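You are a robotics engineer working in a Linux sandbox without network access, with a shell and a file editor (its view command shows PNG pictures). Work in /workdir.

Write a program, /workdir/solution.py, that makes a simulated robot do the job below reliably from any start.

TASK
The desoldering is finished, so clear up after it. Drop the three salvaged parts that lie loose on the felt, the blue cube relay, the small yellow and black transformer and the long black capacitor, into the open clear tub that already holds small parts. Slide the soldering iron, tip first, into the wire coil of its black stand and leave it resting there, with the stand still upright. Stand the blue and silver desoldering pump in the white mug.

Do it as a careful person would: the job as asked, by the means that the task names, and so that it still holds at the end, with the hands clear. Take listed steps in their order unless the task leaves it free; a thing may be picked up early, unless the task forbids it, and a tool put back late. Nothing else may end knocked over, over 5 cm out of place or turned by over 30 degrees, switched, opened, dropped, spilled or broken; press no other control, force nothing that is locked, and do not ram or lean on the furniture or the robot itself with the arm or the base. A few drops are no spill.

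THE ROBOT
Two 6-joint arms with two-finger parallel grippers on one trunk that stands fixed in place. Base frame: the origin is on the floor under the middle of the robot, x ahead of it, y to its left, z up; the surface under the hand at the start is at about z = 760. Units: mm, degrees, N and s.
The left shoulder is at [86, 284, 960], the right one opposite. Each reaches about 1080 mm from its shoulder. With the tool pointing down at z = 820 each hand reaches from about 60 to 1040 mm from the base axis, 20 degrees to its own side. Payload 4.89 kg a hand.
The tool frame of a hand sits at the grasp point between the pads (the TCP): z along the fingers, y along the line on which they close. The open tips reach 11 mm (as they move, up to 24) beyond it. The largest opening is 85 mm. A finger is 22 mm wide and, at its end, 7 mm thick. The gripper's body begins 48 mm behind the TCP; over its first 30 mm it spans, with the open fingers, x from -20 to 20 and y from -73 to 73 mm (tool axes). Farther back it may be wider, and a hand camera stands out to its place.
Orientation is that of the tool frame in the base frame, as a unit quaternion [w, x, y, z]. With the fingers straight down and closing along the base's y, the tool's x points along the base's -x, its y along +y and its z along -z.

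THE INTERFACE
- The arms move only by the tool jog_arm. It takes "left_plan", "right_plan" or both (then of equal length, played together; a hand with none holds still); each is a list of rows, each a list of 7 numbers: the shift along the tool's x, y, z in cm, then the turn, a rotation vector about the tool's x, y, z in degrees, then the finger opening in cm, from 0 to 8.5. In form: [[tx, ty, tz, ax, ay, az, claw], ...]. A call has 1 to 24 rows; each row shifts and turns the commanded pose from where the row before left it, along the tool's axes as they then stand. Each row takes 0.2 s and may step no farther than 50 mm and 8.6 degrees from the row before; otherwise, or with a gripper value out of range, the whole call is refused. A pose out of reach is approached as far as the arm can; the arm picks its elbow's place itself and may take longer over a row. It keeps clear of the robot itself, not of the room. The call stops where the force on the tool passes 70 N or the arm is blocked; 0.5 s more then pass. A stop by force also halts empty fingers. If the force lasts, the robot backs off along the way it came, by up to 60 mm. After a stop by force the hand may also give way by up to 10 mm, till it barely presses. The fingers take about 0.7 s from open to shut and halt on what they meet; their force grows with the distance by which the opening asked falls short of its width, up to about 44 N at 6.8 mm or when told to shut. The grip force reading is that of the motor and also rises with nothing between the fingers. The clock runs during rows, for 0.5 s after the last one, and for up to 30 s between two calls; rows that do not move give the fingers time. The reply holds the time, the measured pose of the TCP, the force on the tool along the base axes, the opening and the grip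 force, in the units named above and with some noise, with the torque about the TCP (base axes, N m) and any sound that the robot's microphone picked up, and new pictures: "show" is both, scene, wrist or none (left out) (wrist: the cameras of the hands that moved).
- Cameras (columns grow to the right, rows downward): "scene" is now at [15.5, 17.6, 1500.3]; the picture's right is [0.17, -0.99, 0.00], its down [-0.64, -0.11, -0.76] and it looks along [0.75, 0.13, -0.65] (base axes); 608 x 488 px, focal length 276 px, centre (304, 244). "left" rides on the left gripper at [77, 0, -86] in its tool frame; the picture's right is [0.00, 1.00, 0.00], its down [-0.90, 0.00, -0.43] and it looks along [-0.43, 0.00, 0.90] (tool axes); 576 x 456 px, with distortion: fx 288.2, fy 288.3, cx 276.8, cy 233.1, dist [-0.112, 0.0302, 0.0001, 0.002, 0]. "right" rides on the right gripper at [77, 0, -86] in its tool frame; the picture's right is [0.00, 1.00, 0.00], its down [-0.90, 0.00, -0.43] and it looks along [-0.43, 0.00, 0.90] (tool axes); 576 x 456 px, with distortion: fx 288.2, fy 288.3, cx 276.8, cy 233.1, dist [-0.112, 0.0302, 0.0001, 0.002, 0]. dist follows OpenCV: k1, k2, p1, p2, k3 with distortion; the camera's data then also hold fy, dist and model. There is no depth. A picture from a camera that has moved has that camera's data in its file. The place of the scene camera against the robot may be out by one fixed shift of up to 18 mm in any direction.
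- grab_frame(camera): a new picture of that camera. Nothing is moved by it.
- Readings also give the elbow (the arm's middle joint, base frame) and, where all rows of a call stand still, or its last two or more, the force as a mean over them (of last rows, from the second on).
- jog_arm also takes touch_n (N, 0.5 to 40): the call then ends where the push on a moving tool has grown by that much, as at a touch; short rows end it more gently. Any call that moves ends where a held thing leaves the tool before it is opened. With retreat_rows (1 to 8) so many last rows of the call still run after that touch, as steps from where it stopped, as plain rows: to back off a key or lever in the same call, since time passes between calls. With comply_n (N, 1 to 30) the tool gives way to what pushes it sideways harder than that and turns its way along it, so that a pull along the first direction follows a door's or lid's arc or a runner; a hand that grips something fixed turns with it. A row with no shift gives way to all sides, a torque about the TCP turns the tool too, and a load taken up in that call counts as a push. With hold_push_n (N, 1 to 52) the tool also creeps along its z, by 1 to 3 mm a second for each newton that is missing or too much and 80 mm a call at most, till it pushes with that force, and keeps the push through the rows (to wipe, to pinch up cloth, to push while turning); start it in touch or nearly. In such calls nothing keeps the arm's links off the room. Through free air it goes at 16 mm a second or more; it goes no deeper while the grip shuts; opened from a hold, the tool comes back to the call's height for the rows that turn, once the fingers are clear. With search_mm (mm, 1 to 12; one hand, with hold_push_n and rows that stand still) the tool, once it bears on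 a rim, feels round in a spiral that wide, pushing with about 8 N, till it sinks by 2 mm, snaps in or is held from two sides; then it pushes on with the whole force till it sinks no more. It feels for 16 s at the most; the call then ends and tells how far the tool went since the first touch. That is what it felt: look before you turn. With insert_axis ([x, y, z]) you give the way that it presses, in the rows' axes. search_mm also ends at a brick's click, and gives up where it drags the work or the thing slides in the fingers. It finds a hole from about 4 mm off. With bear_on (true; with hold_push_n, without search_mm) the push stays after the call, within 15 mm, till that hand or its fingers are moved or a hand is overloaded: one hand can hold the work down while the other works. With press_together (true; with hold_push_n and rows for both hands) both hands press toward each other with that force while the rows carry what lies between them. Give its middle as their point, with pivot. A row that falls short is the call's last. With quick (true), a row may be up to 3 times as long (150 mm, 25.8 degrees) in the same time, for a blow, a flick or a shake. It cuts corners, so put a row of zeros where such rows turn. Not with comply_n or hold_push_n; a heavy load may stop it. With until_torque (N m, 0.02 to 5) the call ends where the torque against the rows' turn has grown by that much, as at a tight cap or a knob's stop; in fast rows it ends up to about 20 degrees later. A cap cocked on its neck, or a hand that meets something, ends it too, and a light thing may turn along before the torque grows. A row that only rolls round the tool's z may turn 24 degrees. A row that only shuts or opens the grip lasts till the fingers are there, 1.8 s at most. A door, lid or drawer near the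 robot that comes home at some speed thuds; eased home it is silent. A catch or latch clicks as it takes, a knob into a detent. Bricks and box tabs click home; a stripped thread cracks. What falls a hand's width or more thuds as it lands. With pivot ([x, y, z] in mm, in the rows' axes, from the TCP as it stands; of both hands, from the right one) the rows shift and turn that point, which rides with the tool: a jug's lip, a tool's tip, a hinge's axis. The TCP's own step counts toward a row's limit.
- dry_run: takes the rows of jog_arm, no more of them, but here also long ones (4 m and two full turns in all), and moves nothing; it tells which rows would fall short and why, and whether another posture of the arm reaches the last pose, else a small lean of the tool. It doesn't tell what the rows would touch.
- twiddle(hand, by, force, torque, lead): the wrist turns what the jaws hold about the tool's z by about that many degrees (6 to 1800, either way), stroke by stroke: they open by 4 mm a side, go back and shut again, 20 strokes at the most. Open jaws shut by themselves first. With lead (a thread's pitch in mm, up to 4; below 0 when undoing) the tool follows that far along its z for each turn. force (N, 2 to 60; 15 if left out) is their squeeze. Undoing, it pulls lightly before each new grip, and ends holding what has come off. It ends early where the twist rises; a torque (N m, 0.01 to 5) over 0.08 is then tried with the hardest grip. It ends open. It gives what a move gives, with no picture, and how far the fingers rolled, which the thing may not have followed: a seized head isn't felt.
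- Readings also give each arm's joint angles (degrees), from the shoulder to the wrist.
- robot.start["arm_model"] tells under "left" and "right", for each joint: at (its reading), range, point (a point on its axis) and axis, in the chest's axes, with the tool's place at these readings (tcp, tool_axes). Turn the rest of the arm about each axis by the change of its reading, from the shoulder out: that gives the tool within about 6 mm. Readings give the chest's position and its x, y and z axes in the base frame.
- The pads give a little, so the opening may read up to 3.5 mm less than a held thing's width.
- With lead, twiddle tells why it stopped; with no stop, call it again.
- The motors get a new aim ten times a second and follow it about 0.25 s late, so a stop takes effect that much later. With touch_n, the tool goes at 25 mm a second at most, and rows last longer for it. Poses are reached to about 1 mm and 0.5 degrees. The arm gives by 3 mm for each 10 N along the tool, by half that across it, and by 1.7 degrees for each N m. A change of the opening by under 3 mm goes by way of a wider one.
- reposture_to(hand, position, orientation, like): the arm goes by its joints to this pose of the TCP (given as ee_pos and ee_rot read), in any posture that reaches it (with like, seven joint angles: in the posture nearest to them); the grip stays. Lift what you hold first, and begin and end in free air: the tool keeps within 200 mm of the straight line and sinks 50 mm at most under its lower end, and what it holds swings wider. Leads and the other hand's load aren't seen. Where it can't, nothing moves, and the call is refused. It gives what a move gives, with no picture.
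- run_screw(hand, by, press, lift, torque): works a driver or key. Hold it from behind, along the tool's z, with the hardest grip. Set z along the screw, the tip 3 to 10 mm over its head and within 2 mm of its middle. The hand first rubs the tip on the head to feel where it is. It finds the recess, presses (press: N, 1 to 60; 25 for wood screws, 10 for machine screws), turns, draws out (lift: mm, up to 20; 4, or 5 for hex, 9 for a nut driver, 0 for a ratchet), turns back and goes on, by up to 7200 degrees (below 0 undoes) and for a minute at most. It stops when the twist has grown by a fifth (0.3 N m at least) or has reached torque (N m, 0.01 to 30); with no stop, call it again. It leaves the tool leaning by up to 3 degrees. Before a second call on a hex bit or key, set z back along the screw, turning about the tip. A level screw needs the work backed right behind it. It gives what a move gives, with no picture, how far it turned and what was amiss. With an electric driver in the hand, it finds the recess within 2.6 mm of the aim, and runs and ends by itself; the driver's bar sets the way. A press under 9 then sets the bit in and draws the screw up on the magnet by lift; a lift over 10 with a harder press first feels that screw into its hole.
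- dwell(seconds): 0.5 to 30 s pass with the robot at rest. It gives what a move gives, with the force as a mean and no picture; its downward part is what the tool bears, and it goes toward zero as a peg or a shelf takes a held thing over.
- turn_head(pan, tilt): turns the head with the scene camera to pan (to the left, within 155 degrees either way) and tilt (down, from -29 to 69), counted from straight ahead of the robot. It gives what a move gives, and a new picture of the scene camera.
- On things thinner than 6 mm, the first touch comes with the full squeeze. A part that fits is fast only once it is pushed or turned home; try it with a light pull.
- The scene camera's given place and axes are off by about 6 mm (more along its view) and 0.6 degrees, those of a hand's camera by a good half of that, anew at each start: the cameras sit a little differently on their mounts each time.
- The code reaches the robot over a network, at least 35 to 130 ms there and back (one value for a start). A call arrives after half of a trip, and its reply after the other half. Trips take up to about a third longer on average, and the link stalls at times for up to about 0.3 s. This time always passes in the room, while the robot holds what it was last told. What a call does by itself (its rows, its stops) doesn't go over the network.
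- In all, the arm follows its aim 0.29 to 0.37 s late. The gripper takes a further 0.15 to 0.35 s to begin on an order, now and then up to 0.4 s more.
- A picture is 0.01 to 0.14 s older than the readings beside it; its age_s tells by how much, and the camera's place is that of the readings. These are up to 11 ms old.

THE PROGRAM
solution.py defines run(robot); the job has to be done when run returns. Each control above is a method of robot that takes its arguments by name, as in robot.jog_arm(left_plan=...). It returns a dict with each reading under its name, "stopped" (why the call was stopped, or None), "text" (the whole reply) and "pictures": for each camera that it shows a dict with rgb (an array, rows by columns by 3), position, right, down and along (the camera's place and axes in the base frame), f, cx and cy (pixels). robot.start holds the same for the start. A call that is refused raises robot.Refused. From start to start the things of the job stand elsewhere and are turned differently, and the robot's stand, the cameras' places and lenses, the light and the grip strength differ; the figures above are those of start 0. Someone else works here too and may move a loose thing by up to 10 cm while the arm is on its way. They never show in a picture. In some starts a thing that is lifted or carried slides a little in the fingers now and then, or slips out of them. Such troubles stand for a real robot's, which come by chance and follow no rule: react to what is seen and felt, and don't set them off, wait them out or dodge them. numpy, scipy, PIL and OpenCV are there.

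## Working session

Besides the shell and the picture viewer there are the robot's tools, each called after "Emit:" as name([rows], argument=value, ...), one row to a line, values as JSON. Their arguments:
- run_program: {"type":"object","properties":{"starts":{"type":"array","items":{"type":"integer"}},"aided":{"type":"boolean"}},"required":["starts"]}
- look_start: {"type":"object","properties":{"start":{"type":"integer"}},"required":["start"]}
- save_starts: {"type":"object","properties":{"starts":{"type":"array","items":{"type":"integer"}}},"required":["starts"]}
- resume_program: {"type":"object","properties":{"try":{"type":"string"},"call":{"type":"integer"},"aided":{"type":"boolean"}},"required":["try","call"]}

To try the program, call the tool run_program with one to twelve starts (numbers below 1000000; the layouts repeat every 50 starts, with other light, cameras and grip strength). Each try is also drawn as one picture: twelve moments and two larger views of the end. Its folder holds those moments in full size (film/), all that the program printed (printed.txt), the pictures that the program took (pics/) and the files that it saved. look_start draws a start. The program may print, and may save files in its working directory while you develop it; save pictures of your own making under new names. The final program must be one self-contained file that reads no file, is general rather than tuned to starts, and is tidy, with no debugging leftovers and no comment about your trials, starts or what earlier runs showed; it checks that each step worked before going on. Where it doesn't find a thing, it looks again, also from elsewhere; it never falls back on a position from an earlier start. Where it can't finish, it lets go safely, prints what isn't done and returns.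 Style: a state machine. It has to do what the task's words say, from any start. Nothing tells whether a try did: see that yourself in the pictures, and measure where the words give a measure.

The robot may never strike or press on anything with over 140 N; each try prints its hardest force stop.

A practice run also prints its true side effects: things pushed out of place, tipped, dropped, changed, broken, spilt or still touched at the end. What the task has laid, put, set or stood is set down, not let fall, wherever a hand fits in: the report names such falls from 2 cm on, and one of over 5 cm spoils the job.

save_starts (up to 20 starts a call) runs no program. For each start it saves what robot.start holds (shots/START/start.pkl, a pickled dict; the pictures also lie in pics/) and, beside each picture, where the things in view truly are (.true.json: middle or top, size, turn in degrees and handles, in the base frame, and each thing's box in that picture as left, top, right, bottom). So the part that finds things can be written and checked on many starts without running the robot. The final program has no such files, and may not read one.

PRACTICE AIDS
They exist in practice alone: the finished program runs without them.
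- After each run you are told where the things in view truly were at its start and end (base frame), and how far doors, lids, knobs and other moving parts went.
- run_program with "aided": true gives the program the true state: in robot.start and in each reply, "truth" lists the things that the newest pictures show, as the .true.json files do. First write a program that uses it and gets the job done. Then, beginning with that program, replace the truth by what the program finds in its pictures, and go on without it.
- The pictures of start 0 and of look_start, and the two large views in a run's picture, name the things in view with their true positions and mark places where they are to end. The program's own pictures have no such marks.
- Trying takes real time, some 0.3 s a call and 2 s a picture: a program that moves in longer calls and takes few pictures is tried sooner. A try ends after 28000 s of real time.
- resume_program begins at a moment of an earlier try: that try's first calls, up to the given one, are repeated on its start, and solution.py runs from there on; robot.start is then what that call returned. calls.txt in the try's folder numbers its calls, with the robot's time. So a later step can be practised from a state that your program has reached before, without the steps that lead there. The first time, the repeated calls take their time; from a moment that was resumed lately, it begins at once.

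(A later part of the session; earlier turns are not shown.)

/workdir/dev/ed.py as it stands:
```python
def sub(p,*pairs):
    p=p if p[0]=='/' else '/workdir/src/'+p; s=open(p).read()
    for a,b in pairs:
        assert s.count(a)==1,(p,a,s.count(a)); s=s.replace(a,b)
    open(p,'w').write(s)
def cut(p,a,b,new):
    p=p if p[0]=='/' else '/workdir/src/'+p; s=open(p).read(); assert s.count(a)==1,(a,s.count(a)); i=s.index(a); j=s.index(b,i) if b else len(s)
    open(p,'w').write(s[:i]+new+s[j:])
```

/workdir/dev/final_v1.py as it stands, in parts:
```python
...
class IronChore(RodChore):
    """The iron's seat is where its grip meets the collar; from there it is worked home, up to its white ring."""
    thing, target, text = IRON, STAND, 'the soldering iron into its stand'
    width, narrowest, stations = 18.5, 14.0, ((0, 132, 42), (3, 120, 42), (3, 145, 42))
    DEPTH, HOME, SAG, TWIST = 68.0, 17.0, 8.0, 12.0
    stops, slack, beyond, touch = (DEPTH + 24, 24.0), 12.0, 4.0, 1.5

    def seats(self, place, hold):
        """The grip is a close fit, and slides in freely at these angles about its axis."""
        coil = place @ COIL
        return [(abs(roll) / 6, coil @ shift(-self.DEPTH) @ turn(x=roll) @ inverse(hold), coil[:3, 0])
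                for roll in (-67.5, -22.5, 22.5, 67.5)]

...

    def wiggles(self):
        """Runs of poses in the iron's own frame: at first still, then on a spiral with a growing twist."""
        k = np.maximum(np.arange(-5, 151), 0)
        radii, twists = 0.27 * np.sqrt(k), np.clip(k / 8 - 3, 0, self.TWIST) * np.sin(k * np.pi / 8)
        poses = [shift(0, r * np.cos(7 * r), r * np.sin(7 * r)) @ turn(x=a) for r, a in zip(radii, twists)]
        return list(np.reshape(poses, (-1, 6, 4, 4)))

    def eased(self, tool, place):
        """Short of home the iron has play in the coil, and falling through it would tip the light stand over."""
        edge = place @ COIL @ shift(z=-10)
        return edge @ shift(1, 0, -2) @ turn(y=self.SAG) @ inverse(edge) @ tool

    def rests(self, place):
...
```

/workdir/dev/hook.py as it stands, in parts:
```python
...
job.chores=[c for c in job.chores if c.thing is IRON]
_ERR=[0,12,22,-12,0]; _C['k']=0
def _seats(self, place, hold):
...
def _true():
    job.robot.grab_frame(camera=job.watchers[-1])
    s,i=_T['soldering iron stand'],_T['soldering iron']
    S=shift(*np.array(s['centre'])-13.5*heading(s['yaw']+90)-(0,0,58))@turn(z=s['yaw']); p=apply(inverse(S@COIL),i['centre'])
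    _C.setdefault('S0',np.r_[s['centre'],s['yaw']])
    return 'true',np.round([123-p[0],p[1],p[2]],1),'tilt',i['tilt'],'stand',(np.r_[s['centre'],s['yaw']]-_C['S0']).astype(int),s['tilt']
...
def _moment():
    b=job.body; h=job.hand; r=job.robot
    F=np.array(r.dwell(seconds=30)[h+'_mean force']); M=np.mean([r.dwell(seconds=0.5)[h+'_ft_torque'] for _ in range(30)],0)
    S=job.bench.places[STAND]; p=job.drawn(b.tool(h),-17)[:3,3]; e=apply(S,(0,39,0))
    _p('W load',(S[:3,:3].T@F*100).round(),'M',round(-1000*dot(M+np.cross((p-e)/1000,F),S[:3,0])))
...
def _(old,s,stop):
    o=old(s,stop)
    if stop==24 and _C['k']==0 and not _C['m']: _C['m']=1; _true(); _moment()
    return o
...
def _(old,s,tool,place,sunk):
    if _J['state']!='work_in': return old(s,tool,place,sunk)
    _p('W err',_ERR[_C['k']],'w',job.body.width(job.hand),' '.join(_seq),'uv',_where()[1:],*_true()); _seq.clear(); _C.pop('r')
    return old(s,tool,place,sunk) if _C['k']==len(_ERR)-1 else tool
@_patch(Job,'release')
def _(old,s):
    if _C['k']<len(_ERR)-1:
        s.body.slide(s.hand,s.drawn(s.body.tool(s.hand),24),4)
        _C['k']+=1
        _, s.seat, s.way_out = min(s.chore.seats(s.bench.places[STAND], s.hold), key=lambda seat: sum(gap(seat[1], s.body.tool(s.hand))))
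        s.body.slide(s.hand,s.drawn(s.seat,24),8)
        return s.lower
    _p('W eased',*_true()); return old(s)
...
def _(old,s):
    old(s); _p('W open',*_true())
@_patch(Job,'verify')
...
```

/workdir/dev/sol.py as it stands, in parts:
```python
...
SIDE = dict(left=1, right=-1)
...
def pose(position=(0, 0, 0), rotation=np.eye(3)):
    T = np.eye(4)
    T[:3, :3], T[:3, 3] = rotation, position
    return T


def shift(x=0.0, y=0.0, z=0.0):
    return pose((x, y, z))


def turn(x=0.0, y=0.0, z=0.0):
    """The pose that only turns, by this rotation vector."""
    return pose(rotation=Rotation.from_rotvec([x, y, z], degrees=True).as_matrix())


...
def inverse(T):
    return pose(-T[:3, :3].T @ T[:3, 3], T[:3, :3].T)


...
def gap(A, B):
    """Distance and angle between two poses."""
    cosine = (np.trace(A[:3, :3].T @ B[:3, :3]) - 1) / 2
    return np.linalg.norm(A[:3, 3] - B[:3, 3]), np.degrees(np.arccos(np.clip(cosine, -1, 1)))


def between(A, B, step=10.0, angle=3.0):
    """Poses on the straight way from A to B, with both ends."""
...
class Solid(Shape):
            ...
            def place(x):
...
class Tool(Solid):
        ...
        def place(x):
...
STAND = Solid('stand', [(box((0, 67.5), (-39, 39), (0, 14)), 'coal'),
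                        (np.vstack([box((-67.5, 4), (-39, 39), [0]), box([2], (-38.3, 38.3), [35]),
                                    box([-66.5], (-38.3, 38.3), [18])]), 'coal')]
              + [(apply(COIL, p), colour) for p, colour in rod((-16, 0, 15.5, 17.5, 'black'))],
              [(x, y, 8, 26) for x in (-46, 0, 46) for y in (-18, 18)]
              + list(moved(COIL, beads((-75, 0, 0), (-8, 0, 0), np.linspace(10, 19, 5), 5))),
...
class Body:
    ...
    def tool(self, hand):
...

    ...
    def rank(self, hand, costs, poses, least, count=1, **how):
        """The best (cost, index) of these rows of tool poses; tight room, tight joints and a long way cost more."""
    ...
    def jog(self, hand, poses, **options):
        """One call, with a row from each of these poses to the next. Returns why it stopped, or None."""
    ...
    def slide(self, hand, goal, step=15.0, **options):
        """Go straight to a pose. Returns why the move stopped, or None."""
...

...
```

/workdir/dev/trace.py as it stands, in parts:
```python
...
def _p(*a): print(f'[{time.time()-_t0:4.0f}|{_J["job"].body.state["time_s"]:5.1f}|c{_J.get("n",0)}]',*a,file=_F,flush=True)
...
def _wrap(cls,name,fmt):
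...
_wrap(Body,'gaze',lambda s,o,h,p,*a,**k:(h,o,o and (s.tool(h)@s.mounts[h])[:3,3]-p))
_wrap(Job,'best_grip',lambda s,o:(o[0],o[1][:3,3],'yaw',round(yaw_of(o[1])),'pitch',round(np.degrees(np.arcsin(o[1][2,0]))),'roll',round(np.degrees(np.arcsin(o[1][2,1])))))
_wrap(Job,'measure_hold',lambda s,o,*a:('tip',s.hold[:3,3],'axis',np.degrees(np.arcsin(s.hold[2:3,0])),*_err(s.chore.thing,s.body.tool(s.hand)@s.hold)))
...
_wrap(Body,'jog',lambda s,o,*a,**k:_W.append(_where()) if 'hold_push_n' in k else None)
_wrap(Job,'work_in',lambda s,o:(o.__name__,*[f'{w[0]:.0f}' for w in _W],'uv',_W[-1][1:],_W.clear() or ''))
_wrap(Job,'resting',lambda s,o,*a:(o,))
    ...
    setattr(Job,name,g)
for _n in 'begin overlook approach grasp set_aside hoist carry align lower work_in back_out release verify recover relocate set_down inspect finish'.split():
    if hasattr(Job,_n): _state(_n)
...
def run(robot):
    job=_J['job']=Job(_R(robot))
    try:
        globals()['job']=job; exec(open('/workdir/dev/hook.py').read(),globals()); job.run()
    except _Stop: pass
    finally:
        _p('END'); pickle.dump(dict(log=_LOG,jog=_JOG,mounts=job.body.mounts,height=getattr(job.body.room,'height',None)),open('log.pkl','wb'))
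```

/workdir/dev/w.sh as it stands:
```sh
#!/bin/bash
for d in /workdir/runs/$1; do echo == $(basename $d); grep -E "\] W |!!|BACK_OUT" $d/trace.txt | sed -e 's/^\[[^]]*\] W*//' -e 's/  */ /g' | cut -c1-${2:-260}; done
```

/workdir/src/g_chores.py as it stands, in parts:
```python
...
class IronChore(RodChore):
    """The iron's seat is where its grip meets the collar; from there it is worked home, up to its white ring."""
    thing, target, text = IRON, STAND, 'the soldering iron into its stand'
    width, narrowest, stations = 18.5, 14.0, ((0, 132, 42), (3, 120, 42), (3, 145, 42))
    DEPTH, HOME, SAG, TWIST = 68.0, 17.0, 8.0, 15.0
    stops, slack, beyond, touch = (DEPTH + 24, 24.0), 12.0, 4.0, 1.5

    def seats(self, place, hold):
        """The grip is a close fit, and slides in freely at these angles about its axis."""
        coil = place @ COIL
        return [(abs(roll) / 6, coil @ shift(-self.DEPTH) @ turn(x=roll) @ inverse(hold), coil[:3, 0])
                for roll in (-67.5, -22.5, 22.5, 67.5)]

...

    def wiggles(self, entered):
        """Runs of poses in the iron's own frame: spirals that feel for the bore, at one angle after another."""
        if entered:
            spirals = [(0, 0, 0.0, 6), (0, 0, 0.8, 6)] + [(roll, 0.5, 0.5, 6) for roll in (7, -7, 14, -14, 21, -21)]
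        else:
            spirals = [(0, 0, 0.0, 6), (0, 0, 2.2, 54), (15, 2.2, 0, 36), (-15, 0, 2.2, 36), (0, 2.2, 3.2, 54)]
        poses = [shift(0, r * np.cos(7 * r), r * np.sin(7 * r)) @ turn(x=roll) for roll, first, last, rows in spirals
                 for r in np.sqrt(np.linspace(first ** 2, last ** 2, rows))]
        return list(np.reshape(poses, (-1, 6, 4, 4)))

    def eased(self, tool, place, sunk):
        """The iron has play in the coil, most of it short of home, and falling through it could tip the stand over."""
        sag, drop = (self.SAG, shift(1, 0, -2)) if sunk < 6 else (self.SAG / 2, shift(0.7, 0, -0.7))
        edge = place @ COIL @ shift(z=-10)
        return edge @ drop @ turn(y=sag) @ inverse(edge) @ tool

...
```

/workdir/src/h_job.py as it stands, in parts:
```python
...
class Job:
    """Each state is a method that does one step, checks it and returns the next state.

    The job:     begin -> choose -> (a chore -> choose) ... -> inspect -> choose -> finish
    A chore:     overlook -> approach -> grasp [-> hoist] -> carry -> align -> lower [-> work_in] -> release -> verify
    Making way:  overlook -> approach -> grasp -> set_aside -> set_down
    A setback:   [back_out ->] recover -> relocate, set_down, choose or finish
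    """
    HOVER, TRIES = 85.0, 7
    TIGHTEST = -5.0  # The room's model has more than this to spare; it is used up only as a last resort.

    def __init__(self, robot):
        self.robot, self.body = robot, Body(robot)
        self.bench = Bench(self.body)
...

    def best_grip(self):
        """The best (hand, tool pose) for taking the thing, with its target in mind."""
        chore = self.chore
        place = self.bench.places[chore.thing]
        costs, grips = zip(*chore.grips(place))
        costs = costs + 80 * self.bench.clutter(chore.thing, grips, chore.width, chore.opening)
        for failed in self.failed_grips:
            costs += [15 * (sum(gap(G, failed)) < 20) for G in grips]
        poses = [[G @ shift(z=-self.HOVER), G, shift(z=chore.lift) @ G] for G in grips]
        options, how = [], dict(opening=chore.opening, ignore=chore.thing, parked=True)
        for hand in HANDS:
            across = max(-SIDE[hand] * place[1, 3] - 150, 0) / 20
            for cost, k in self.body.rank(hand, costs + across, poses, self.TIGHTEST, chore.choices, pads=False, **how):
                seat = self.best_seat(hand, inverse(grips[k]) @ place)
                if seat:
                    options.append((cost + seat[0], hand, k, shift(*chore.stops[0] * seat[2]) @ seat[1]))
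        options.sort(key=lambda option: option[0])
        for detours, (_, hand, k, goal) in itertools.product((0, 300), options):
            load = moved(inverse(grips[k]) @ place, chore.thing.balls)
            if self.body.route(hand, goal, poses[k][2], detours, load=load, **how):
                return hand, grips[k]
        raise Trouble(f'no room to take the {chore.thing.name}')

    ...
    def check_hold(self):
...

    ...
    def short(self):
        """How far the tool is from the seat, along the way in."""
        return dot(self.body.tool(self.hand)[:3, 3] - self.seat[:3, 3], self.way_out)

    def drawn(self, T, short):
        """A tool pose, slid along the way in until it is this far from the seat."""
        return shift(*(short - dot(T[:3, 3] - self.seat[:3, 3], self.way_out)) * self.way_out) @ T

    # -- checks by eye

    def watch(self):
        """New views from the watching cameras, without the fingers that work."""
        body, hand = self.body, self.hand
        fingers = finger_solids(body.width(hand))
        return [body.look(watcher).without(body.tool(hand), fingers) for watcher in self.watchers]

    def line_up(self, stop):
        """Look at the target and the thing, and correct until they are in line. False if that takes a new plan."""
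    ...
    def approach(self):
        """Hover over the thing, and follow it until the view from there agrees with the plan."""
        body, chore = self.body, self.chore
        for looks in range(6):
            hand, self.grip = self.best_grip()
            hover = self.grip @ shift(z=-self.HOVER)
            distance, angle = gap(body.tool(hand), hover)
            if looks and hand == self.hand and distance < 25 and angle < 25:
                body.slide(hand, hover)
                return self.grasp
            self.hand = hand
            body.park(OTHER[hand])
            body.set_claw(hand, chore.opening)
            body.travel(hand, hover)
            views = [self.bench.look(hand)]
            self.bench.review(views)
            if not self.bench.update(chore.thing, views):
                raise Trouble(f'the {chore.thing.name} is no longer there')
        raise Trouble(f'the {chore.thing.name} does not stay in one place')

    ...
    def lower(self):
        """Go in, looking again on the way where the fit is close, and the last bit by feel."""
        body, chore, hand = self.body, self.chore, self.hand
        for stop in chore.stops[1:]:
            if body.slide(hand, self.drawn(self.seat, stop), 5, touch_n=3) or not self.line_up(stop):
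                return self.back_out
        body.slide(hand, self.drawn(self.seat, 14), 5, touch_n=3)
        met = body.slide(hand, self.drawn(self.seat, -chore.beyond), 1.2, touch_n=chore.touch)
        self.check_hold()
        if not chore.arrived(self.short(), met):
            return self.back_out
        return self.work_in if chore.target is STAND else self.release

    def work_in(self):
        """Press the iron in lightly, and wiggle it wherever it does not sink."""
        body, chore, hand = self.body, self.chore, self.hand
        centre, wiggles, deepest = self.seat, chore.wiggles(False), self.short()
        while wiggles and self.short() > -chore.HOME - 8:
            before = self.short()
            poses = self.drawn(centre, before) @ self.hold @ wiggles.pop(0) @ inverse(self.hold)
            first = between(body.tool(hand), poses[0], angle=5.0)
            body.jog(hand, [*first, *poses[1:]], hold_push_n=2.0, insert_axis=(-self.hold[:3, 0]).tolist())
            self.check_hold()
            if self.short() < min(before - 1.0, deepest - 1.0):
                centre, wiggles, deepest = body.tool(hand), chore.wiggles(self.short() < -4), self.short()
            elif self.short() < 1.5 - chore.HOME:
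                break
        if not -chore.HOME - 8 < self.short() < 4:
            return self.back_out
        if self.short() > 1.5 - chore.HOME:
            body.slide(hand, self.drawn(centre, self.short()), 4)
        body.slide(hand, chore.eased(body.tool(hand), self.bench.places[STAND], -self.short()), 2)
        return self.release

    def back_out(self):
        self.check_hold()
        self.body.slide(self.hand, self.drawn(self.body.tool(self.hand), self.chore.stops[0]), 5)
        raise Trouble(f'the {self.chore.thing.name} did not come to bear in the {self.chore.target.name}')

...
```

```bash
cd /workdir; dev/w.sh '053*' 330; grep -E "best_grip|track iron|find iron|!!" runs/053_start64/trace.txt | sed -e 's/^\[ *[0-9]*| *\([0-9]*\)\.[0-9]|\(c[0-9]*\)\]/\2/' -e 's/  */ /g' | cut -c1-110 | head -20
```

```text
== 053_start130
 load [ 17. 0. -97.] M 78
 err 0 w 18.2 <22>69 74 79 83 85 86 uv [ 0. -0.6] true [86.1 0.1 -0.9] tilt 54 stand [0 0 0 0] 0
 err 12 w 18.8 <35>68 68 69 69 69 69 73 76 76 76 <41>77 77 77 <49>79 79 79 <56>81 81 81 <62>82 82 82 <70>83 <56>85 86 86 uv [ 2.7 -2.2] true [ 77. 0.7 -17.5] tilt 53 stand [-24 -23 3 20] 7
BACK_OUT iron
!! Trouble('the iron did not come to bear in the stand')
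!! Trouble('the iron is not in line with the stand')
!! Trouble('no room at the stand')
!! Trouble('no room at the stand')
 open true [ 247.4 -316.2 2.5] tilt 1 stand [ 85 -15 0 6] 0
 err 22 w 19.1 <44>68 69 69 69 69 69 69 69 69 69 <59>69 70 72 75 75 75 <66>79 80 81 82 82 <73>83 83 83 <80>84 uv [ 3.9 -0.5] true [85.2 -2.8 -0.4] tilt 80 stand [ 86 -19 0 14] 0
 err -12 w 19.1 <56>67 68 69 69 69 70 72 72 72 72 72 72 72 73 73 73 <63>76 77 77 <70>81 84 84 uv [2.9 0.7] true [86.3 -0.8 -0.7] tilt 76 stand [ 86 -21 1 14] 1
 err 0 w 19.1 <68>70 75 79 82 84 84 uv [-0.1 0.7] true [85.5 -0.7 -0.1] tilt 75 stand [ 86 -21 0 13] 0
 eased true [85.3 0.1 -3.6] tilt 74 stand [ 87 -21 0 13] 0
 open true [86.7 -0.2 -3.4] tilt 75 stand [ 87 -22 0 13] 0
 end true [86.7 -0.2 -3.4] tilt 75 stand [ 87 -22 0 13] 0
== 053_start30
 load [ 13. -1. -92.] M 71
 err 0 w 18.4 <23>77 82 85 85 uv [ 0.3 -0.3] true [86.7 -0.4 -0.2] tilt 55 stand [1 0 0 0] 0
 err 12 w 18.4 <35>68 69 72 72 72 72 73 73 74 75 76 76 <42>77 <28>80 82 83 84 uv [ 1.4 -0.5] true [82. -1.8 -4.6] tilt 52 stand [-5 -2 0 6] 0
 err 22 w 18.4 <45>68 69 69 69 68 69 70 71 71 71 71 70 70 72 72 72 <51>72 <37>74 74 74 <44>75 <30>78 79 81 82 83 84 85 uv [ 3.6 -0.9] true [83.3 -2.8 -2.9] tilt 54 stand [-10 -3 0 13] 0
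 err -12 w 18.4 <11>69 69 69 70 69 69 69 71 71 70 71 71 70 70 71 72 73 73 73 <17>76 80 81 81 <24>84 88 89 uv [1. 3.1] true [86.4 0.1 -2.2] tilt 53 stand [-16 -2 0 10] 0
 err 0 w 18.4 <22>69 69 69 69 69 69 70 71 74 79 83 87 87 uv [-1.9 2.1] true [86.5 1.2 -2. ] tilt 53 stand [-17 -3 0 9] 0
 eased true [87.5 0.9 -5.6] tilt 51 stand [-16 -3 1 9] 1
 open true [87.3 1.2 -2.6] tilt 52 stand [-17 -3 0 9] 0
 end true [87.3 1.2 -2.6] tilt 52 stand [-17 -3 0 9] 0
== 053_start57
 load [ 8. -1. -72.] M 32
 err 0 w 18.6 <23>69 69 69 70 69 70 70 70 70 70 <37>71 71 71 70 71 70 <7>71 71 71 70 71 71 <23>70 70 71 72 72 73 73 72 71 uv [-1.5 -0.4] true [70.1 -0.8 -6.8] tilt 53 stand [-5 2 1 1] 1
 err 12 w 18.4 <35>68 68 69 70 72 72 71 72 74 73 73 <41>74 <27>78 80 82 82 83 <34>83 <21>85 85 uv [-2.9 -0.3] true [84.7 0.9 -2.7] tilt 52 stand [-10 0 0 2] 0
 err 22 w 18.4 <-1>69 69 70 70 70 70 70 70 71 71 <15>71 72 71 71 71 71 <-16>71 71 71 71 72 72 73 73 73 73 73 72 73 76 80 85 86 86 uv [1.7 4.8] true [82. -2.6 -1.3] tilt 52 stand [-14 5 0 5] 0
BACK_OUT iron
!! Trouble('the iron did not come to bear in the stand')
!! Trouble('no free way for the right hand')
!! Trouble('no free way for the right hand')
 err -12 w 18.4 <11>68 71 72 71 72 72 73 72 72 75 75 75 <17>78 80 80 80 <24>84 84 uv [1.9 1.1] true [85.1 0.5 -0.5] tilt 56 stand [-11 6 0 6] 0
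 err 0 w 18.4 <23>72 76 78 80 83 84 85 uv [-0.2 -0.1] true [86.6 -0. -0.3] tilt 55 stand [-9 6 0 7] 0
 eased true [85.2 -0.9 -3.7] tilt 52 stand [-9 6 0 7] 0
 open true [85.8 -1.2 -2.9] tilt 52 stand [-9 6 0 7] 0
 end true [85.8 -1.2 -2.9] tilt 52 stand [-9 6 0 7] 0
== 053_start64
!! Trouble('the iron does not stay in one place')
!! IndexError('list index out of range')
== 053_start67
 load [ 8. 3. -81.] M 62
 err 0 w 18.3 <23>73 77 82 82 82 <30>84 84 uv [-0. 0.4] true [83.4 -3. -1.2] tilt 56 stand [-2 -2 0 5] 0
 err 12 w 18.3 <34>68 68 69 69 69 69 70 69 69 70 71 72 76 76 76 <42>76 <28>80 82 83 86 86 uv [-1.6 1.4] true [86. -3.4 -2.7] tilt 55 stand [-4 -5 1 7] 1
 err 22 w 18.3 <45>66 67 68 67 67 68 69 69 71 71 71 71 72 71 71 72 72 72 72 73 72 71 72 74 74 74 <52>74 <38>76 76 76 <44>76 <31>79 81 81 81 <38>81 <24>83 83 83 <31>85 85 uv [2.5 2. ] true [83.3 -3.6 -4.5] tilt 55 stand [-5 -2 1 8] 1
 err -12 w 18.3 <10>70 70 70 70 69 69 70 70 70 70 <25>70 70 70 70 70 70 <-4>70 70 70 70 71 71 <10>71 71 70 72 72 72 72 73 72 71 72 73 73 74 <17>76 77 78 78 <25>81 84 85 uv [ 5.8 -0.1] true [84.7 -3.4 -1.1] tilt 55 stand [0 3 0 5] 0
 err 0 w 18.3 <23>60 64 68 69 69 69 70 70 70 69 70 71 71 71 <37>70 70 70 70 70 70 <7>71 70 70 70 70 70 <23>71 70 69 70 72 77 81 85 85 uv [0.9 2.4] true [83.2 -2.8 -1.4] tilt 53 stand [-3 1 0 4] 0
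 eased true [82.8 0.8 -6.8] tilt 50 stand [-4 1 1 2] 1
 open true [86.6 -0.4 -3.5] tilt 52 stand [-5 2 0 2] 0
 end true [86.6 -0.4 -3.5] tilt 52 stand [-5 2 0 2] 0
== 053_start83
 load [ 5. 3. -87.] M 54
 err 0 w 19.4 <23>68 68 69 71 72 72 72 72 74 74 73 <30>75 75 74 <37>75 <23>79 82 84 84 uv [-3.3 2.1] true [82.4 -3.3 -2.4] tilt 55 stand [-6 -2 0 4] 0
 err 12 w 18.1 <35>69 69 70 71 72 72 74 75 75 <41>75 <28>78 82 83 84 uv [1.6 0.3] true [82.9 -2.9 -1.8] tilt 56 stand [-3 -2 0 6] 0
 err 22 w 18.1 <44>68 69 70 70 70 70 70 73 73 73 <51>73 <38>74 74 75 <45>75 <31>79 80 80 <38>81 <24>83 85 86 uv [-1.7 2. ] true [83.5 -3.2 -1. ] tilt 54 stand [-5 -3 0 6] 0
 err -12 w 18.1 <11>68 68 69 70 69 69 70 70 74 75 76 76 <18>79 81 82 82 <24>84 84 uv [-0.6 2. ] true [84. -0.2 -0.3] tilt 56 stand [-8 -2 0 5] 0
 err 0 w 18.1 <22>75 80 84 85 uv [0.2 0.7] true [87. -1.3 0.2] tilt 55 stand [-6 -2 0 7] 0
 eased true [86.6 -1.2 -3.6] tilt 52 stand [-6 -2 0 7] 0
 open true [86.5 -1. -3.7] tilt 52 stand [-6 -1 0 6] 0
 end true [86.5 -1. -3.7] tilt 52 stand [-6 -1 0 6] 0
c36 find iron 0.68 [ 644.2 -374.2 180. ] err [ 0.7 -0.1 0.3 -0. ] tilt 1
c36 best_grip right [ 512.2 -374.1 786.4] yaw 180 pitch 0 roll 0
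c38 best_grip right [ 508.7 -374.1 788.1] yaw 180 pitch -12 roll 0
c42 track iron 0.82 err [0.7 0.3 0.3 0.4] tilt 1
c42 best_grip right [ 493.6 -373.9 788.6] yaw 0 pitch 18 roll 0
c48 track iron 0.82 err [0.6 0.4 0.3 0.2] tilt 1
c48 best_grip right [ 508.5 -373.7 788.1] yaw -180 pitch -12 roll 0
c54 track iron 0.82 err [1.5 0.4 0.3 0.4] tilt 1
c54 best_grip right [ 494.4 -373.8 788.6] yaw 0 pitch 18 roll 0
c60 track iron 0.82 err [0.6 0.3 0.3 0.1] tilt 1
c60 best_grip right [ 508.5 -373.8 788.1] yaw -180 pitch -12 roll 0
c66 track iron 0.82 err [1. 0.3 0.3 0.3] tilt 1
c66 best_grip right [ 493.9 -373.9 788.6] yaw 0 pitch 18 roll 0
c72 track iron 0.81 err [0.4 0.3 0.3 0.3] tilt 1
c72 !! Trouble('the iron does not stay in one place')
c73 !! IndexError('list index out of range')
```

```bash
cd /workdir
cd dev; python - <<'E'
from ed import *
cut('g_chores.py','    def wiggles(self, entered):','    def eased(','''    def wiggles(self):
        """Runs of poses in the iron's own frame: at first still, then on a spiral with a growing twist."""
        k = np.maximum(np.arange(-5, 151), 0)
        radii, twists = 0.27 * np.sqrt(k), np.clip(k / 8 - 2, 3, self.TWIST) * np.sin(k * np.pi / 6)
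        poses = [shift(0, r * np.cos(7 * r), r * np.sin(7 * r)) @ turn(x=a) for r, a in zip(radii, twists)]
        return list(np.reshape(poses, (-1, 6, 4, 4)))

    def rolled(self, start, end):
        """A run of poses in the iron's own frame, which rolls it from one angle to another and then waits."""
        return [turn(x=angle) for angle in np.interp(range(1, 11), (0, 4), (start, end))]

''')
sub('g_chores.py',('68.0, 17.0, 8.0, 15.0','68.0, 17.0, 8.0, 12.0'))
cut('h_job.py','    def work_in(self):','    def back_out(self):','''    def find_bore(self):
        """Wiggle the iron on the collar, ever more widely, until its grip sinks in."""
        centre, wiggles, deepest = self.seat, self.chore.wiggles(), self.short()
        while wiggles and self.short() > -4:
            if self.press(centre, wiggles.pop(0)) > 1 and self.short() < deepest - 1:
                centre, wiggles, deepest = self.body.tool(self.hand), self.chore.wiggles(), self.short()
        return self.press_home

    def press_home(self):
        """Push the iron on. Where it wedges, rolling it one way frees it, and the other way only turns the stand."""
        body, chore, hand = self.body, self.chore, self.hand
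        way = 1 if (inverse(self.seat @ self.hold) @ body.tool(hand) @ self.hold)[2, 1] < 0 else -1
        for rolls_left in (3, 2, 1, 0):
            while self.press(body.tool(hand), chore.rolled(0, 0)) > 1:
                if self.short() < -chore.HOME - 10:
                    return self.back_out
            left, centre = chore.HOME + self.short(), body.tool(hand)
            if left < 1.5 or not rolls_left:
                break
            angle, enough = way * np.clip(2 + 0.8 * left, 5, chore.TWIST), np.clip(0.3 * left, 1.5, 3)
            if self.press(centre, chore.rolled(0, angle)) < enough:
                way = -way
                if self.press(centre, chore.rolled(angle, -angle)) < enough:
                    self.press(centre, chore.rolled(-angle, 0))
                    break
        if self.short() > (-4 if self.setbacks[chore] < 3 else 4):
            return self.back_out
        body.slide(hand, chore.eased(body.tool(hand), self.bench.places[STAND], -self.short()), 2)
        return self.release

''')
sub('h_job.py',('return self.work_in if','return self.find_bore if'),
('''    # -- checks by eye
''','''    def press(self, centre, moves):
        """Push a long tool lightly along itself as it makes these moves about a tool pose. Returns how far it sank."""
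        body, hand, before = self.body, self.hand, self.short()
        poses = self.drawn(centre, before) @ self.hold @ np.array(moves) @ inverse(self.hold)
        body.jog(hand, [*between(body.tool(hand), poses[0], angle=6), *poses[1:]], hold_push_n=2.0,
                 insert_axis=(-self.hold[:3, 0]).tolist())
        self.check_hold()
        return before - self.short()

    # -- checks by eye
'''),
('''    A chore:     overlook -> approach -> grasp [-> hoist] -> carry -> align -> lower [-> work_in] -> release -> verify
''','''    A chore:     overlook -> approach -> grasp -> carry -> align -> lower -> release -> verify
    The iron:    ... grasp -> hoist -> carry -> align -> lower -> find_bore -> press_home -> release ...
'''),
('''    def best_grip(self):
        """The best (hand, tool pose) for taking the thing, with its target in mind."""''','''    def best_grip(self, inertia=0):
        """The best (hand, tool pose) for taking the thing, with its target in mind. A change of plan costs `inertia`."""'''),
('''            across = max(-SIDE[hand] * place[1, 3] - 150, 0) / 20
            for cost, k in self.body.rank(hand, costs + across, poses,''','''            extra = np.array([inertia * (hand != self.hand or gap(G, self.body.tool(hand))[1] > 20) for G in grips])
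            extra = extra + max(-SIDE[hand] * place[1, 3] - 150, 0) / 20
            for cost, k in self.body.rank(hand, costs + extra, poses,'''),
('hand, self.grip = self.best_grip()','hand, self.grip = self.best_grip(inertia=5 * looks ** 2)'))
sub('/workdir/dev/trace.py',("_wrap(Job,'work_in',lambda s,o:(o.__name__,","_wrap(Job,'press_home',lambda s,o:('work_in',o.__name__,"),("lower work_in back_out","lower find_bore press_home back_out"),("_wrap(Job,'best_grip',lambda s,o:","_wrap(Job,'best_grip',lambda s,o,**k:"))
sub('/workdir/dev/hook.py',("!='work_in'","!='press_home'"),("_ERR=[0,12,22,-12,0]","_ERR=[0,-6,12,22,0] if _S%2 else [0,6,-12,0,20]"),("    old(s); _p('W open',*_true())","    old(s); s.watchers and _p('W open',*_true())"),
("if stop==24 and _C['k']==0 and not _C['m']: _C['m']=1; _true(); _moment()","if stop==24 and _C['k']==0 and not _C['m']: _C['m']=1; _true(); _S%50!=30 and _moment()"),
("        s.body.slide(s.hand,s.drawn(s.seat,24),8)\n","        s.body.slide(s.hand,s.drawn(s.seat,24),8); s.bench.stand_views=[]\n"),
("_C.pop('r')\n","_C.pop('r'); _C.pop('S0'); _true()\n"))
E
cd ..; python dev/build.py dev/trace.py
```

```text
(no output)
```

Emit:
run_program(starts=[180,133,64,57,89,60], aided=true)

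```text
start 180: the program ran to its end; ended at 344 s after 170 calls; force stops 0; side effects: none; picture: runs/054_start180/film.png
truly, at the start (base frame, mm): small yellow transformer middle [620.0, 180.0, 768.0], turned -90.0 degrees; clear parts tub middle [746.0, 247.0, 788.0], turned -62.0 degrees; blue relay middle [462.0, 387.0, 767.0], turned -94.0 degrees; long black capacitor middle [520.0, 170.0, 766.0], turned -90.0 degrees; soldering iron middle [690.0, -330.0, 771.0], turned 96.0 degrees; iron stand coil top [746.0, -27.0, 803.0], turned -117.0 degrees; blue desoldering pump middle [579.0, 71.0, 770.0], turned -1.0 degrees; mug middle [912.0, 121.0, 807.0], turned 27.0 degrees; soldering iron stand middle [749.0, -42.0, 818.0], turned -117.0 degrees; black speaker cabinet middle [661.0, 528.0, 945.0], turned -90.0 degrees; rosin lump middle [618.0, 300.0, 764.0], turned -90.0 degrees; black transistor middle [733.0, 272.0, 766.0], turned -12.0 degrees; black capacitor middle [750.0, 275.0, 770.0], turned 63.0 degrees; dark purple capacitor middle [754.0, 250.0, 770.0], turned -12.0 degrees; soldering iron heat dial middle [684.0, -273.0, 780.0], turned to 150.0 degrees (shut 0.0, open 250.0); pale yellow disc capacitor middle [760.0, 231.0, 776.0], turned -43.0 degrees
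truly, at the end (base frame, mm): clear parts tub middle [746.0, 247.0, 788.0], turned -62.0 degrees; blue relay middle [462.0, 387.0, 767.0], turned -94.0 degrees; long black capacitor middle [520.0, 170.0, 766.0], turned -90.0 degrees; soldering iron middle [822.0, -60.0, 903.0], turned -16.0 degrees; iron stand coil top [737.0, -34.0, 805.0], turned -107.0 degrees; blue desoldering pump middle [579.0, 71.0, 770.0], turned -1.0 degrees; mug middle [912.0, 121.0, 807.0], turned 27.0 degrees; soldering iron stand middle [743.0, -49.0, 819.0], turned -107.0 degrees; soldering iron heat dial middle [854.0, -76.0, 949.0], turned to 150.0 degrees (shut 0.0, open 250.0); soldering iron cord middle [867.0, -243.0, 891.0]; brass wool middle [765.0, -200.0, 781.0], slid to -0.0 (shut 0.0, open 14.0); brass wool tip cleaner middle [765.0, -200.0, 775.0], turned -90.0 degrees; tweezers leg middle [902.0, -36.0, 764.0], turned to -0.0 degrees (shut 0.0, open 5.0); steel tweezers middle [908.0, -45.0, 764.0], turned -90.0 degrees; black flux brush middle [931.0, -172.0, 764.0], turned -87.0 degrees; solder wire reel middle [852.0, -313.0, 774.0], turned -110.0 degrees
truly, parts that move: soldering iron heat dial turns from 0 (shut) to 250 (open) degrees: 150 at the start, 150 to 150 on the way, 150 at the end; desoldering pump release button slides from 0 (shut) to 3 (open) mm: -0 at the start, -0 to -0 on the way, -0 at the end; brass wool slides from 0 (shut) to 14 (open) mm: -0 at the start, -0 to -0 on the way, -0 at the end; desoldering pump plunger slides from 0 (shut) to 48 (open) mm: 45 at the start, 45 to 45 on the way, 45 at the end; tweezers leg turns from 0 (shut) to 5 (open) degrees: -0 at the start, -0 to -0 on the way, -0 at the end; left bench drawer slides from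 0 (shut) to 320 (open) mm: 92 at the start, 92 to 92 on the way, 92 at the end

start 133: the program ran to its end; ended at 470 s after 231 calls; force stops 0; side effects: none; picture: runs/054_start133/film.png
truly, at the start (base frame, mm): small yellow transformer middle [620.0, 130.0, 768.0], turned -90.0 degrees; clear parts tub middle [730.0, 155.0, 788.0], turned -17.0 degrees; blue relay middle [667.0, 262.0, 767.0], turned 112.0 degrees; long black capacitor middle [520.0, 120.0, 766.0], turned -90.0 degrees; soldering iron middle [581.0, -244.0, 771.0], turned 16.0 degrees; iron stand coil top [746.0, -77.0, 803.0], turned -117.0 degrees; blue desoldering pump middle [579.0, 21.0, 770.0], turned -1.0 degrees; mug middle [907.0, 88.0, 807.0], turned -39.0 degrees; soldering iron stand middle [749.0, -92.0, 818.0], turned -117.0 degrees; black speaker cabinet middle [661.0, 478.0, 945.0], turned -90.0 degrees; soldering iron heat dial middle [635.0, -228.0, 780.0], turned to 150.0 degrees (shut 0.0, open 250.0); desoldering pump release button middle [574.0, 21.0, 784.0], slid to -0.0 (shut 0.0, open 3.0); rosin lump middle [618.0, 250.0, 764.0], turned -90.0 degrees; desoldering pump plunger middle [615.0, 20.0, 774.0], slid to 45.0 (shut 0.0, open 48.0); brass wool middle [765.0, -250.0, 781.0], slid to -0.0 (shut 0.0, open 14.0)
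truly, at the end (base frame, mm): clear parts tub middle [730.0, 155.0, 788.0], turned -17.0 degrees; long black capacitor middle [520.0, 120.0, 766.0], turned -90.0 degrees; soldering iron middle [797.0, -103.0, 894.0], turned -27.0 degrees; iron stand coil top [730.0, -69.0, 803.0], turned -117.0 degrees; blue desoldering pump middle [579.0, 21.0, 770.0], turned -1.0 degrees; mug middle [907.0, 88.0, 807.0], turned -39.0 degrees; soldering iron stand middle [734.0, -84.0, 818.0], turned -117.0 degrees; soldering iron heat dial middle [823.0, -121.0, 943.0], turned to 150.0 degrees (shut 0.0, open 250.0); desoldering pump plunger middle [615.0, 20.0, 774.0], slid to 45.0 (shut 0.0, open 48.0); solder slug middle [654.0, -44.0, 761.0], turned -10.0 degrees; solder slug middle [630.0, -45.0, 761.0], turned -2.0 degrees; brass wool middle [765.0, -250.0, 781.0], slid to -0.0 (shut 0.0, open 14.0); brass wool tip cleaner middle [765.0, -250.0, 775.0], turned -90.0 degrees; eight-pin chip middle [729.0, 124.0, 766.0], turned 3.0 degrees; small black capacitor middle [717.0, 139.0, 769.0], turned -21.0 degrees; tweezers leg middle [902.0, -86.0, 764.0], turned to -0.0 degrees (shut 0.0, open 5.0)
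truly, parts that move: soldering iron heat dial turns from 0 (shut) to 250 (open) degrees: 150 at the start, 150 to 150 on the way, 150 at the end; desoldering pump release button slides from 0 (shut) to 3 (open) mm: -0 at the start, -0 to -0 on the way, -0 at the end; desoldering pump plunger slides from 0 (shut) to 48 (open) mm: 45 at the start, 45 to 45 on the way, 45 at the end; brass wool slides from 0 (shut) to 14 (open) mm: -0 at the start, -0 to -0 on the way, -0 at the end; tweezers leg turns from 0 (shut) to 5 (open) degrees: -0 at the start, -0 to -0 on the way, -0 at the end; left bench drawer slides from 0 (shut) to 320 (open) mm: 92 at the start, 92 to 92 on the way, 92 at the end

start 64: the program ran to its end; ended at 472 s after 218 calls; force stops 0; side effects: none; picture: runs/054_start64/film.png
truly, at the start (base frame, mm): small yellow transformer middle [570.0, 180.0, 768.0], turned -90.0 degrees; clear parts tub middle [663.0, 298.0, 788.0], turned 93.0 degrees; blue relay middle [507.0, 28.0, 767.0], turned -28.0 degrees; long black capacitor middle [470.0, 170.0, 766.0], turned -90.0 degrees; soldering iron middle [523.0, -374.0, 771.0], turned -180.0 degrees; iron stand coil top [696.0, -27.0, 803.0], turned -117.0 degrees; blue desoldering pump middle [529.0, 71.0, 770.0], turned -1.0 degrees; mug middle [867.0, 138.0, 807.0], turned 129.0 degrees; soldering iron stand middle [699.0, -42.0, 818.0], turned -117.0 degrees; black speaker cabinet middle [611.0, 528.0, 945.0], turned -90.0 degrees; rosin lump middle [568.0, 300.0, 764.0], turned -90.0 degrees; black capacitor middle [648.0, 274.0, 770.0], turned -142.0 degrees; pale yellow disc capacitor middle [657.0, 319.0, 776.0], turned 112.0 degrees; dark purple capacitor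 middle [654.0, 299.0, 770.0], turned 143.0 degrees; dark green capacitor middle [643.0, 322.0, 770.0], turned 93.0 degrees; black transistor middle [664.0, 270.0, 766.0], turned 143.0 degrees
truly, at the end (base frame, mm): small yellow transformer middle [570.0, 180.0, 768.0], turned -90.0 degrees; clear parts tub middle [663.0, 298.0, 788.0], turned 93.0 degrees; blue relay middle [507.0, 28.0, 767.0], turned -28.0 degrees; long black capacitor middle [470.0, 170.0, 766.0], turned -90.0 degrees; soldering iron middle [792.0, -80.0, 903.0], turned -25.0 degrees; iron stand coil top [707.0, -42.0, 803.0], turned -114.0 degrees; blue desoldering pump middle [529.0, 71.0, 770.0], turned -1.0 degrees; mug middle [867.0, 138.0, 807.0], turned 129.0 degrees; soldering iron stand middle [711.0, -57.0, 818.0], turned -114.0 degrees; soldering iron heat dial middle [823.0, -94.0, 950.0], turned to 150.0 degrees (shut 0.0, open 250.0); tweezers leg middle [852.0, -36.0, 764.0], turned to -0.0 degrees (shut 0.0, open 5.0); steel tweezers middle [858.0, -45.0, 764.0], turned -90.0 degrees; brass wool middle [715.0, -200.0, 781.0], slid to -0.0 (shut 0.0, open 14.0); brass wool tip cleaner middle [715.0, -200.0, 775.0], turned -90.0 degrees; solder slug middle [604.0, 6.0, 761.0], turned -10.0 degrees; black flux brush middle [881.0, -172.0, 764.0], turned -87.0 degrees
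truly, parts that move: brass wool slides from 0 (shut) to 14 (open) mm: -0 at the start, -0 to -0 on the way, -0 at the end; desoldering pump release button slides from 0 (shut) to 3 (open) mm: -0 at the start, -0 to -0 on the way, -0 at the end; desoldering pump plunger slides from 0 (shut) to 48 (open) mm: 45 at the start, 45 to 45 on the way, 45 at the end; soldering iron heat dial turns from 0 (shut) to 250 (open) degrees: 150 at the start, 150 to 150 on the way, 150 at the end; tweezers leg turns from 0 (shut) to 5 (open) degrees: -0 at the start, -0 to -0 on the way, -0 at the end; left bench drawer slides from 0 (shut) to 320 (open) mm: 92 at the start, 92 to 92 on the way, 92 at the end
back_out: the iron did not come to bear in the stand

start 57: the program ran to its end; ended at 436 s after 211 calls; force stops 0; side effects: none; picture: runs/054_start57/film.png
truly, at the start (base frame, mm): small yellow transformer middle [620.0, 180.0, 768.0], turned -90.0 degrees; clear parts tub middle [719.0, 270.0, 788.0], turned -173.0 degrees; blue relay middle [551.0, 355.0, 767.0], turned 177.0 degrees; long black capacitor middle [520.0, 170.0, 766.0], turned -90.0 degrees; soldering iron middle [581.0, -292.0, 771.0], turned 163.0 degrees; iron stand coil top [746.0, -27.0, 803.0], turned -117.0 degrees; blue desoldering pump middle [579.0, 71.0, 770.0], turned -1.0 degrees; mug middle [849.0, 140.0, 807.0], turned 9.0 degrees; soldering iron stand middle [749.0, -42.0, 818.0], turned -117.0 degrees; black speaker cabinet middle [661.0, 528.0, 945.0], turned -90.0 degrees; rosin lump middle [618.0, 300.0, 764.0], turned -90.0 degrees; soldering iron heat dial middle [527.0, -275.0, 780.0], turned to 150.0 degrees (shut 0.0, open 250.0); pale yellow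 disc capacitor middle [699.0, 263.0, 776.0], turned -154.0 degrees; desoldering pump release button middle [574.0, 71.0, 784.0], slid to -0.0 (shut 0.0, open 3.0); eight-pin chip middle [708.0, 298.0, 766.0], turned -153.0 degrees; dark purple capacitor middle [718.0, 261.0, 770.0], turned -124.0 degrees
truly, at the end (base frame, mm): small yellow transformer middle [620.0, 180.0, 768.0], turned -90.0 degrees; clear parts tub middle [719.0, 270.0, 788.0], turned -173.0 degrees; blue relay middle [551.0, 355.0, 767.0], turned 177.0 degrees; long black capacitor middle [520.0, 170.0, 766.0], turned -90.0 degrees; soldering iron middle [810.0, -56.0, 895.0], turned -24.0 degrees; iron stand coil top [741.0, -26.0, 803.0], turned -114.0 degrees; blue desoldering pump middle [579.0, 71.0, 770.0], turned -1.0 degrees; mug middle [849.0, 140.0, 807.0], turned 9.0 degrees; soldering iron stand middle [745.0, -41.0, 818.0], turned -114.0 degrees; soldering iron heat dial middle [837.0, -72.0, 943.0], turned to 150.0 degrees (shut 0.0, open 250.0); brass wool middle [765.0, -200.0, 781.0], slid to -0.0 (shut 0.0, open 14.0); brass wool tip cleaner middle [765.0, -200.0, 775.0], turned -90.0 degrees; tweezers leg middle [902.0, -36.0, 764.0], turned to -0.0 degrees (shut 0.0, open 5.0); steel tweezers middle [908.0, -45.0, 764.0], turned -90.0 degrees; soldering iron cord middle [842.0, -273.0, 827.0]; black flux brush middle [928.0, -172.0, 764.0], turned -86.0 degrees
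truly, parts that move: soldering iron heat dial turns from 0 (shut) to 250 (open) degrees: 150 at the start, 150 to 150 on the way, 150 at the end; desoldering pump release button slides from 0 (shut) to 3 (open) mm: -0 at the start, -0 to -0 on the way, -0 at the end; desoldering pump plunger slides from 0 (shut) to 48 (open) mm: 45 at the start, 45 to 45 on the way, 45 at the end; brass wool slides from 0 (shut) to 14 (open) mm: -0 at the start, -0 to -0 on the way, -0 at the end; tweezers leg turns from 0 (shut) to 5 (open) degrees: -0 at the start, -0 to -0 on the way, -0 at the end; left bench drawer slides from 0 (shut) to 320 (open) mm: 92 at the start, 92 to 92 on the way, 92 at the end

start 89: the program ran to its end; ended at 647 s after 301 calls; force stops 0; side effects: stand was pushed out of place; picture: runs/054_start89/film.png
truly, at the start (base frame, mm): small yellow transformer middle [670.0, 180.0, 768.0], turned -90.0 degrees; clear parts tub middle [768.0, 269.0, 788.0], turned -160.0 degrees; blue relay middle [700.0, 125.0, 767.0], turned -108.0 degrees; long black capacitor middle [570.0, 170.0, 766.0], turned -90.0 degrees; soldering iron middle [580.0, -132.0, 771.0], turned 120.0 degrees; iron stand coil top [796.0, -27.0, 803.0], turned -117.0 degrees; blue desoldering pump middle [629.0, 71.0, 770.0], turned -1.0 degrees; mug middle [934.0, 116.0, 807.0], turned 176.0 degrees; soldering iron stand middle [799.0, -42.0, 818.0], turned -117.0 degrees; black speaker cabinet middle [711.0, 528.0, 945.0], turned -90.0 degrees; rosin lump middle [668.0, 300.0, 764.0], turned -90.0 degrees; soldering iron heat dial middle [551.0, -82.0, 780.0], turned to 150.0 degrees (shut 0.0, open 250.0); desoldering pump release button middle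 [624.0, 71.0, 784.0], slid to -0.0 (shut 0.0, open 3.0); pale yellow disc capacitor middle [750.0, 257.0, 776.0], turned -141.0 degrees; soldering iron cord middle [657.0, -288.0, 767.0]; small black capacitor middle [769.0, 290.0, 769.0], turned -164.0 degrees
truly, at the end (base frame, mm): clear parts tub middle [768.0, 269.0, 788.0], turned -160.0 degrees; blue relay middle [700.0, 125.0, 767.0], turned -108.0 degrees; soldering iron middle [872.0, 3.0, 894.0], turned 11.0 degrees; iron stand coil top [798.0, -11.0, 803.0], turned -79.0 degrees; blue desoldering pump middle [629.0, 71.0, 770.0], turned -1.0 degrees; mug middle [934.0, 116.0, 807.0], turned 176.0 degrees; soldering iron stand middle [810.0, -21.0, 818.0], turned -79.0 degrees; soldering iron heat dial middle [903.0, 5.0, 943.0], turned to 150.0 degrees (shut 0.0, open 250.0); desoldering pump plunger middle [665.0, 70.0, 774.0], slid to 45.0 (shut 0.0, open 48.0); solder slug middle [704.0, 6.0, 761.0], turned -10.0 degrees; solder slug middle [680.0, 5.0, 761.0], turned -2.0 degrees; solder slug middle [723.0, -25.0, 761.0], turned -140.0 degrees; tweezers leg middle [952.0, -36.0, 764.0], turned to -0.0 degrees (shut 0.0, open 5.0); soldering iron cord middle [880.0, -208.0, 831.0]; steel tweezers middle [958.0, -45.0, 764.0], turned -90.0 degrees; dark green capacitor middle [752.0, 243.0, 770.0], turned -160.0 degrees
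truly, parts that move: soldering iron heat dial turns from 0 (shut) to 250 (open) degrees: 150 at the start, 150 to 150 on the way, 150 at the end; desoldering pump release button slides from 0 (shut) to 3 (open) mm: -0 at the start, -0 to -0 on the way, -0 at the end; desoldering pump plunger slides from 0 (shut) to 48 (open) mm: 45 at the start, 45 to 45 on the way, 45 at the end; brass wool slides from 0 (shut) to 14 (open) mm: -0 at the start, -0 to -0 on the way, -0 at the end; tweezers leg turns from 0 (shut) to 5 (open) degrees: -0 at the start, -0 to -0 on the way, -0 at the end
back_out: the iron did not come to bear in the stand
back_out: the iron did not come to bear in the stand
align: the iron is not in line with the stand
carry: no room at the stand

start 60: the program ran to its end; ended at 438 s after 209 calls; force stops 0; side effects: none; picture: runs/054_start60/film.png
truly, at the start (base frame, mm): small yellow transformer middle [620.0, 180.0, 768.0], turned -90.0 degrees; clear parts tub middle [729.0, 291.0, 788.0], turned 163.0 degrees; blue relay middle [589.0, 19.0, 767.0], turned -157.0 degrees; long black capacitor middle [520.0, 170.0, 766.0], turned -90.0 degrees; soldering iron middle [666.0, -298.0, 771.0], turned -171.0 degrees; iron stand coil top [746.0, -27.0, 803.0], turned -117.0 degrees; blue desoldering pump middle [579.0, 71.0, 770.0], turned -1.0 degrees; mug middle [900.0, 76.0, 807.0], turned 3.0 degrees; soldering iron stand middle [749.0, -42.0, 818.0], turned -117.0 degrees; black speaker cabinet middle [661.0, 527.0, 945.0], turned -90.0 degrees; soldering iron heat dial middle [609.0, -307.0, 781.0], turned to 150.0 degrees (shut 0.0, open 250.0); rosin lump middle [618.0, 300.0, 764.0], turned -90.0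 degrees; brass wool middle [765.0, -200.0, 781.0], slid to -0.0 (shut 0.0, open 14.0); pale yellow disc capacitor middle [707.0, 292.0, 776.0], turned -177.0 degrees; brass wool tip cleaner middle [765.0, -200.0, 775.0], turned -90.0 degrees; red film capacitor middle [705.0, 310.0, 767.0], turned -127.0 degrees
truly, at the end (base frame, mm): small yellow transformer middle [620.0, 180.0, 768.0], turned -90.0 degrees; clear parts tub middle [729.0, 291.0, 788.0], turned 163.0 degrees; blue relay middle [589.0, 19.0, 767.0], turned -157.0 degrees; long black capacitor middle [520.0, 170.0, 766.0], turned -90.0 degrees; soldering iron middle [810.0, -54.0, 896.0], turned -32.0 degrees; iron stand coil top [740.0, -12.0, 804.0], turned -121.0 degrees; blue desoldering pump middle [579.0, 71.0, 770.0], turned -1.0 degrees; mug middle [900.0, 76.0, 807.0], turned 3.0 degrees; soldering iron stand middle [743.0, -27.0, 819.0], turned -121.0 degrees; soldering iron heat dial middle [839.0, -68.0, 944.0], turned to 150.0 degrees (shut 0.0, open 250.0); tweezers leg middle [902.0, -37.0, 764.0], turned to -0.0 degrees (shut 0.0, open 5.0); steel tweezers middle [908.0, -45.0, 764.0], turned -90.0 degrees; solder slug middle [673.0, -25.0, 761.0], turned -140.0 degrees; brass wool middle [765.0, -200.0, 781.0], slid to -0.0 (shut 0.0, open 14.0); solder slug middle [654.0, 6.0, 761.0], turned -10.0 degrees; brass wool tip cleaner middle [765.0, -200.0, 775.0], turned -90.0 degrees
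truly, parts that move: soldering iron heat dial turns from 0 (shut) to 250 (open) degrees: 150 at the start, 150 to 150 on the way, 150 at the end; brass wool slides from 0 (shut) to 14 (open) mm: -0 at the start, -0 to -0 on the way, -0 at the end; desoldering pump release button slides from 0 (shut) to 3 (open) mm: -0 at the start, -0 to -0 on the way, -0 at the end; desoldering pump plunger slides from 0 (shut) to 48 (open) mm: 45 at the start, 45 to 45 on the way, 45 at the end; tweezers leg turns from 0 (shut) to 5 (open) degrees: -0 at the start, -0 to -0 on the way, -0 at the end; left bench drawer slides from 0 (shut) to 320 (open) mm: 92 at the start, 92 to 92 on the way, 92 at the end
```

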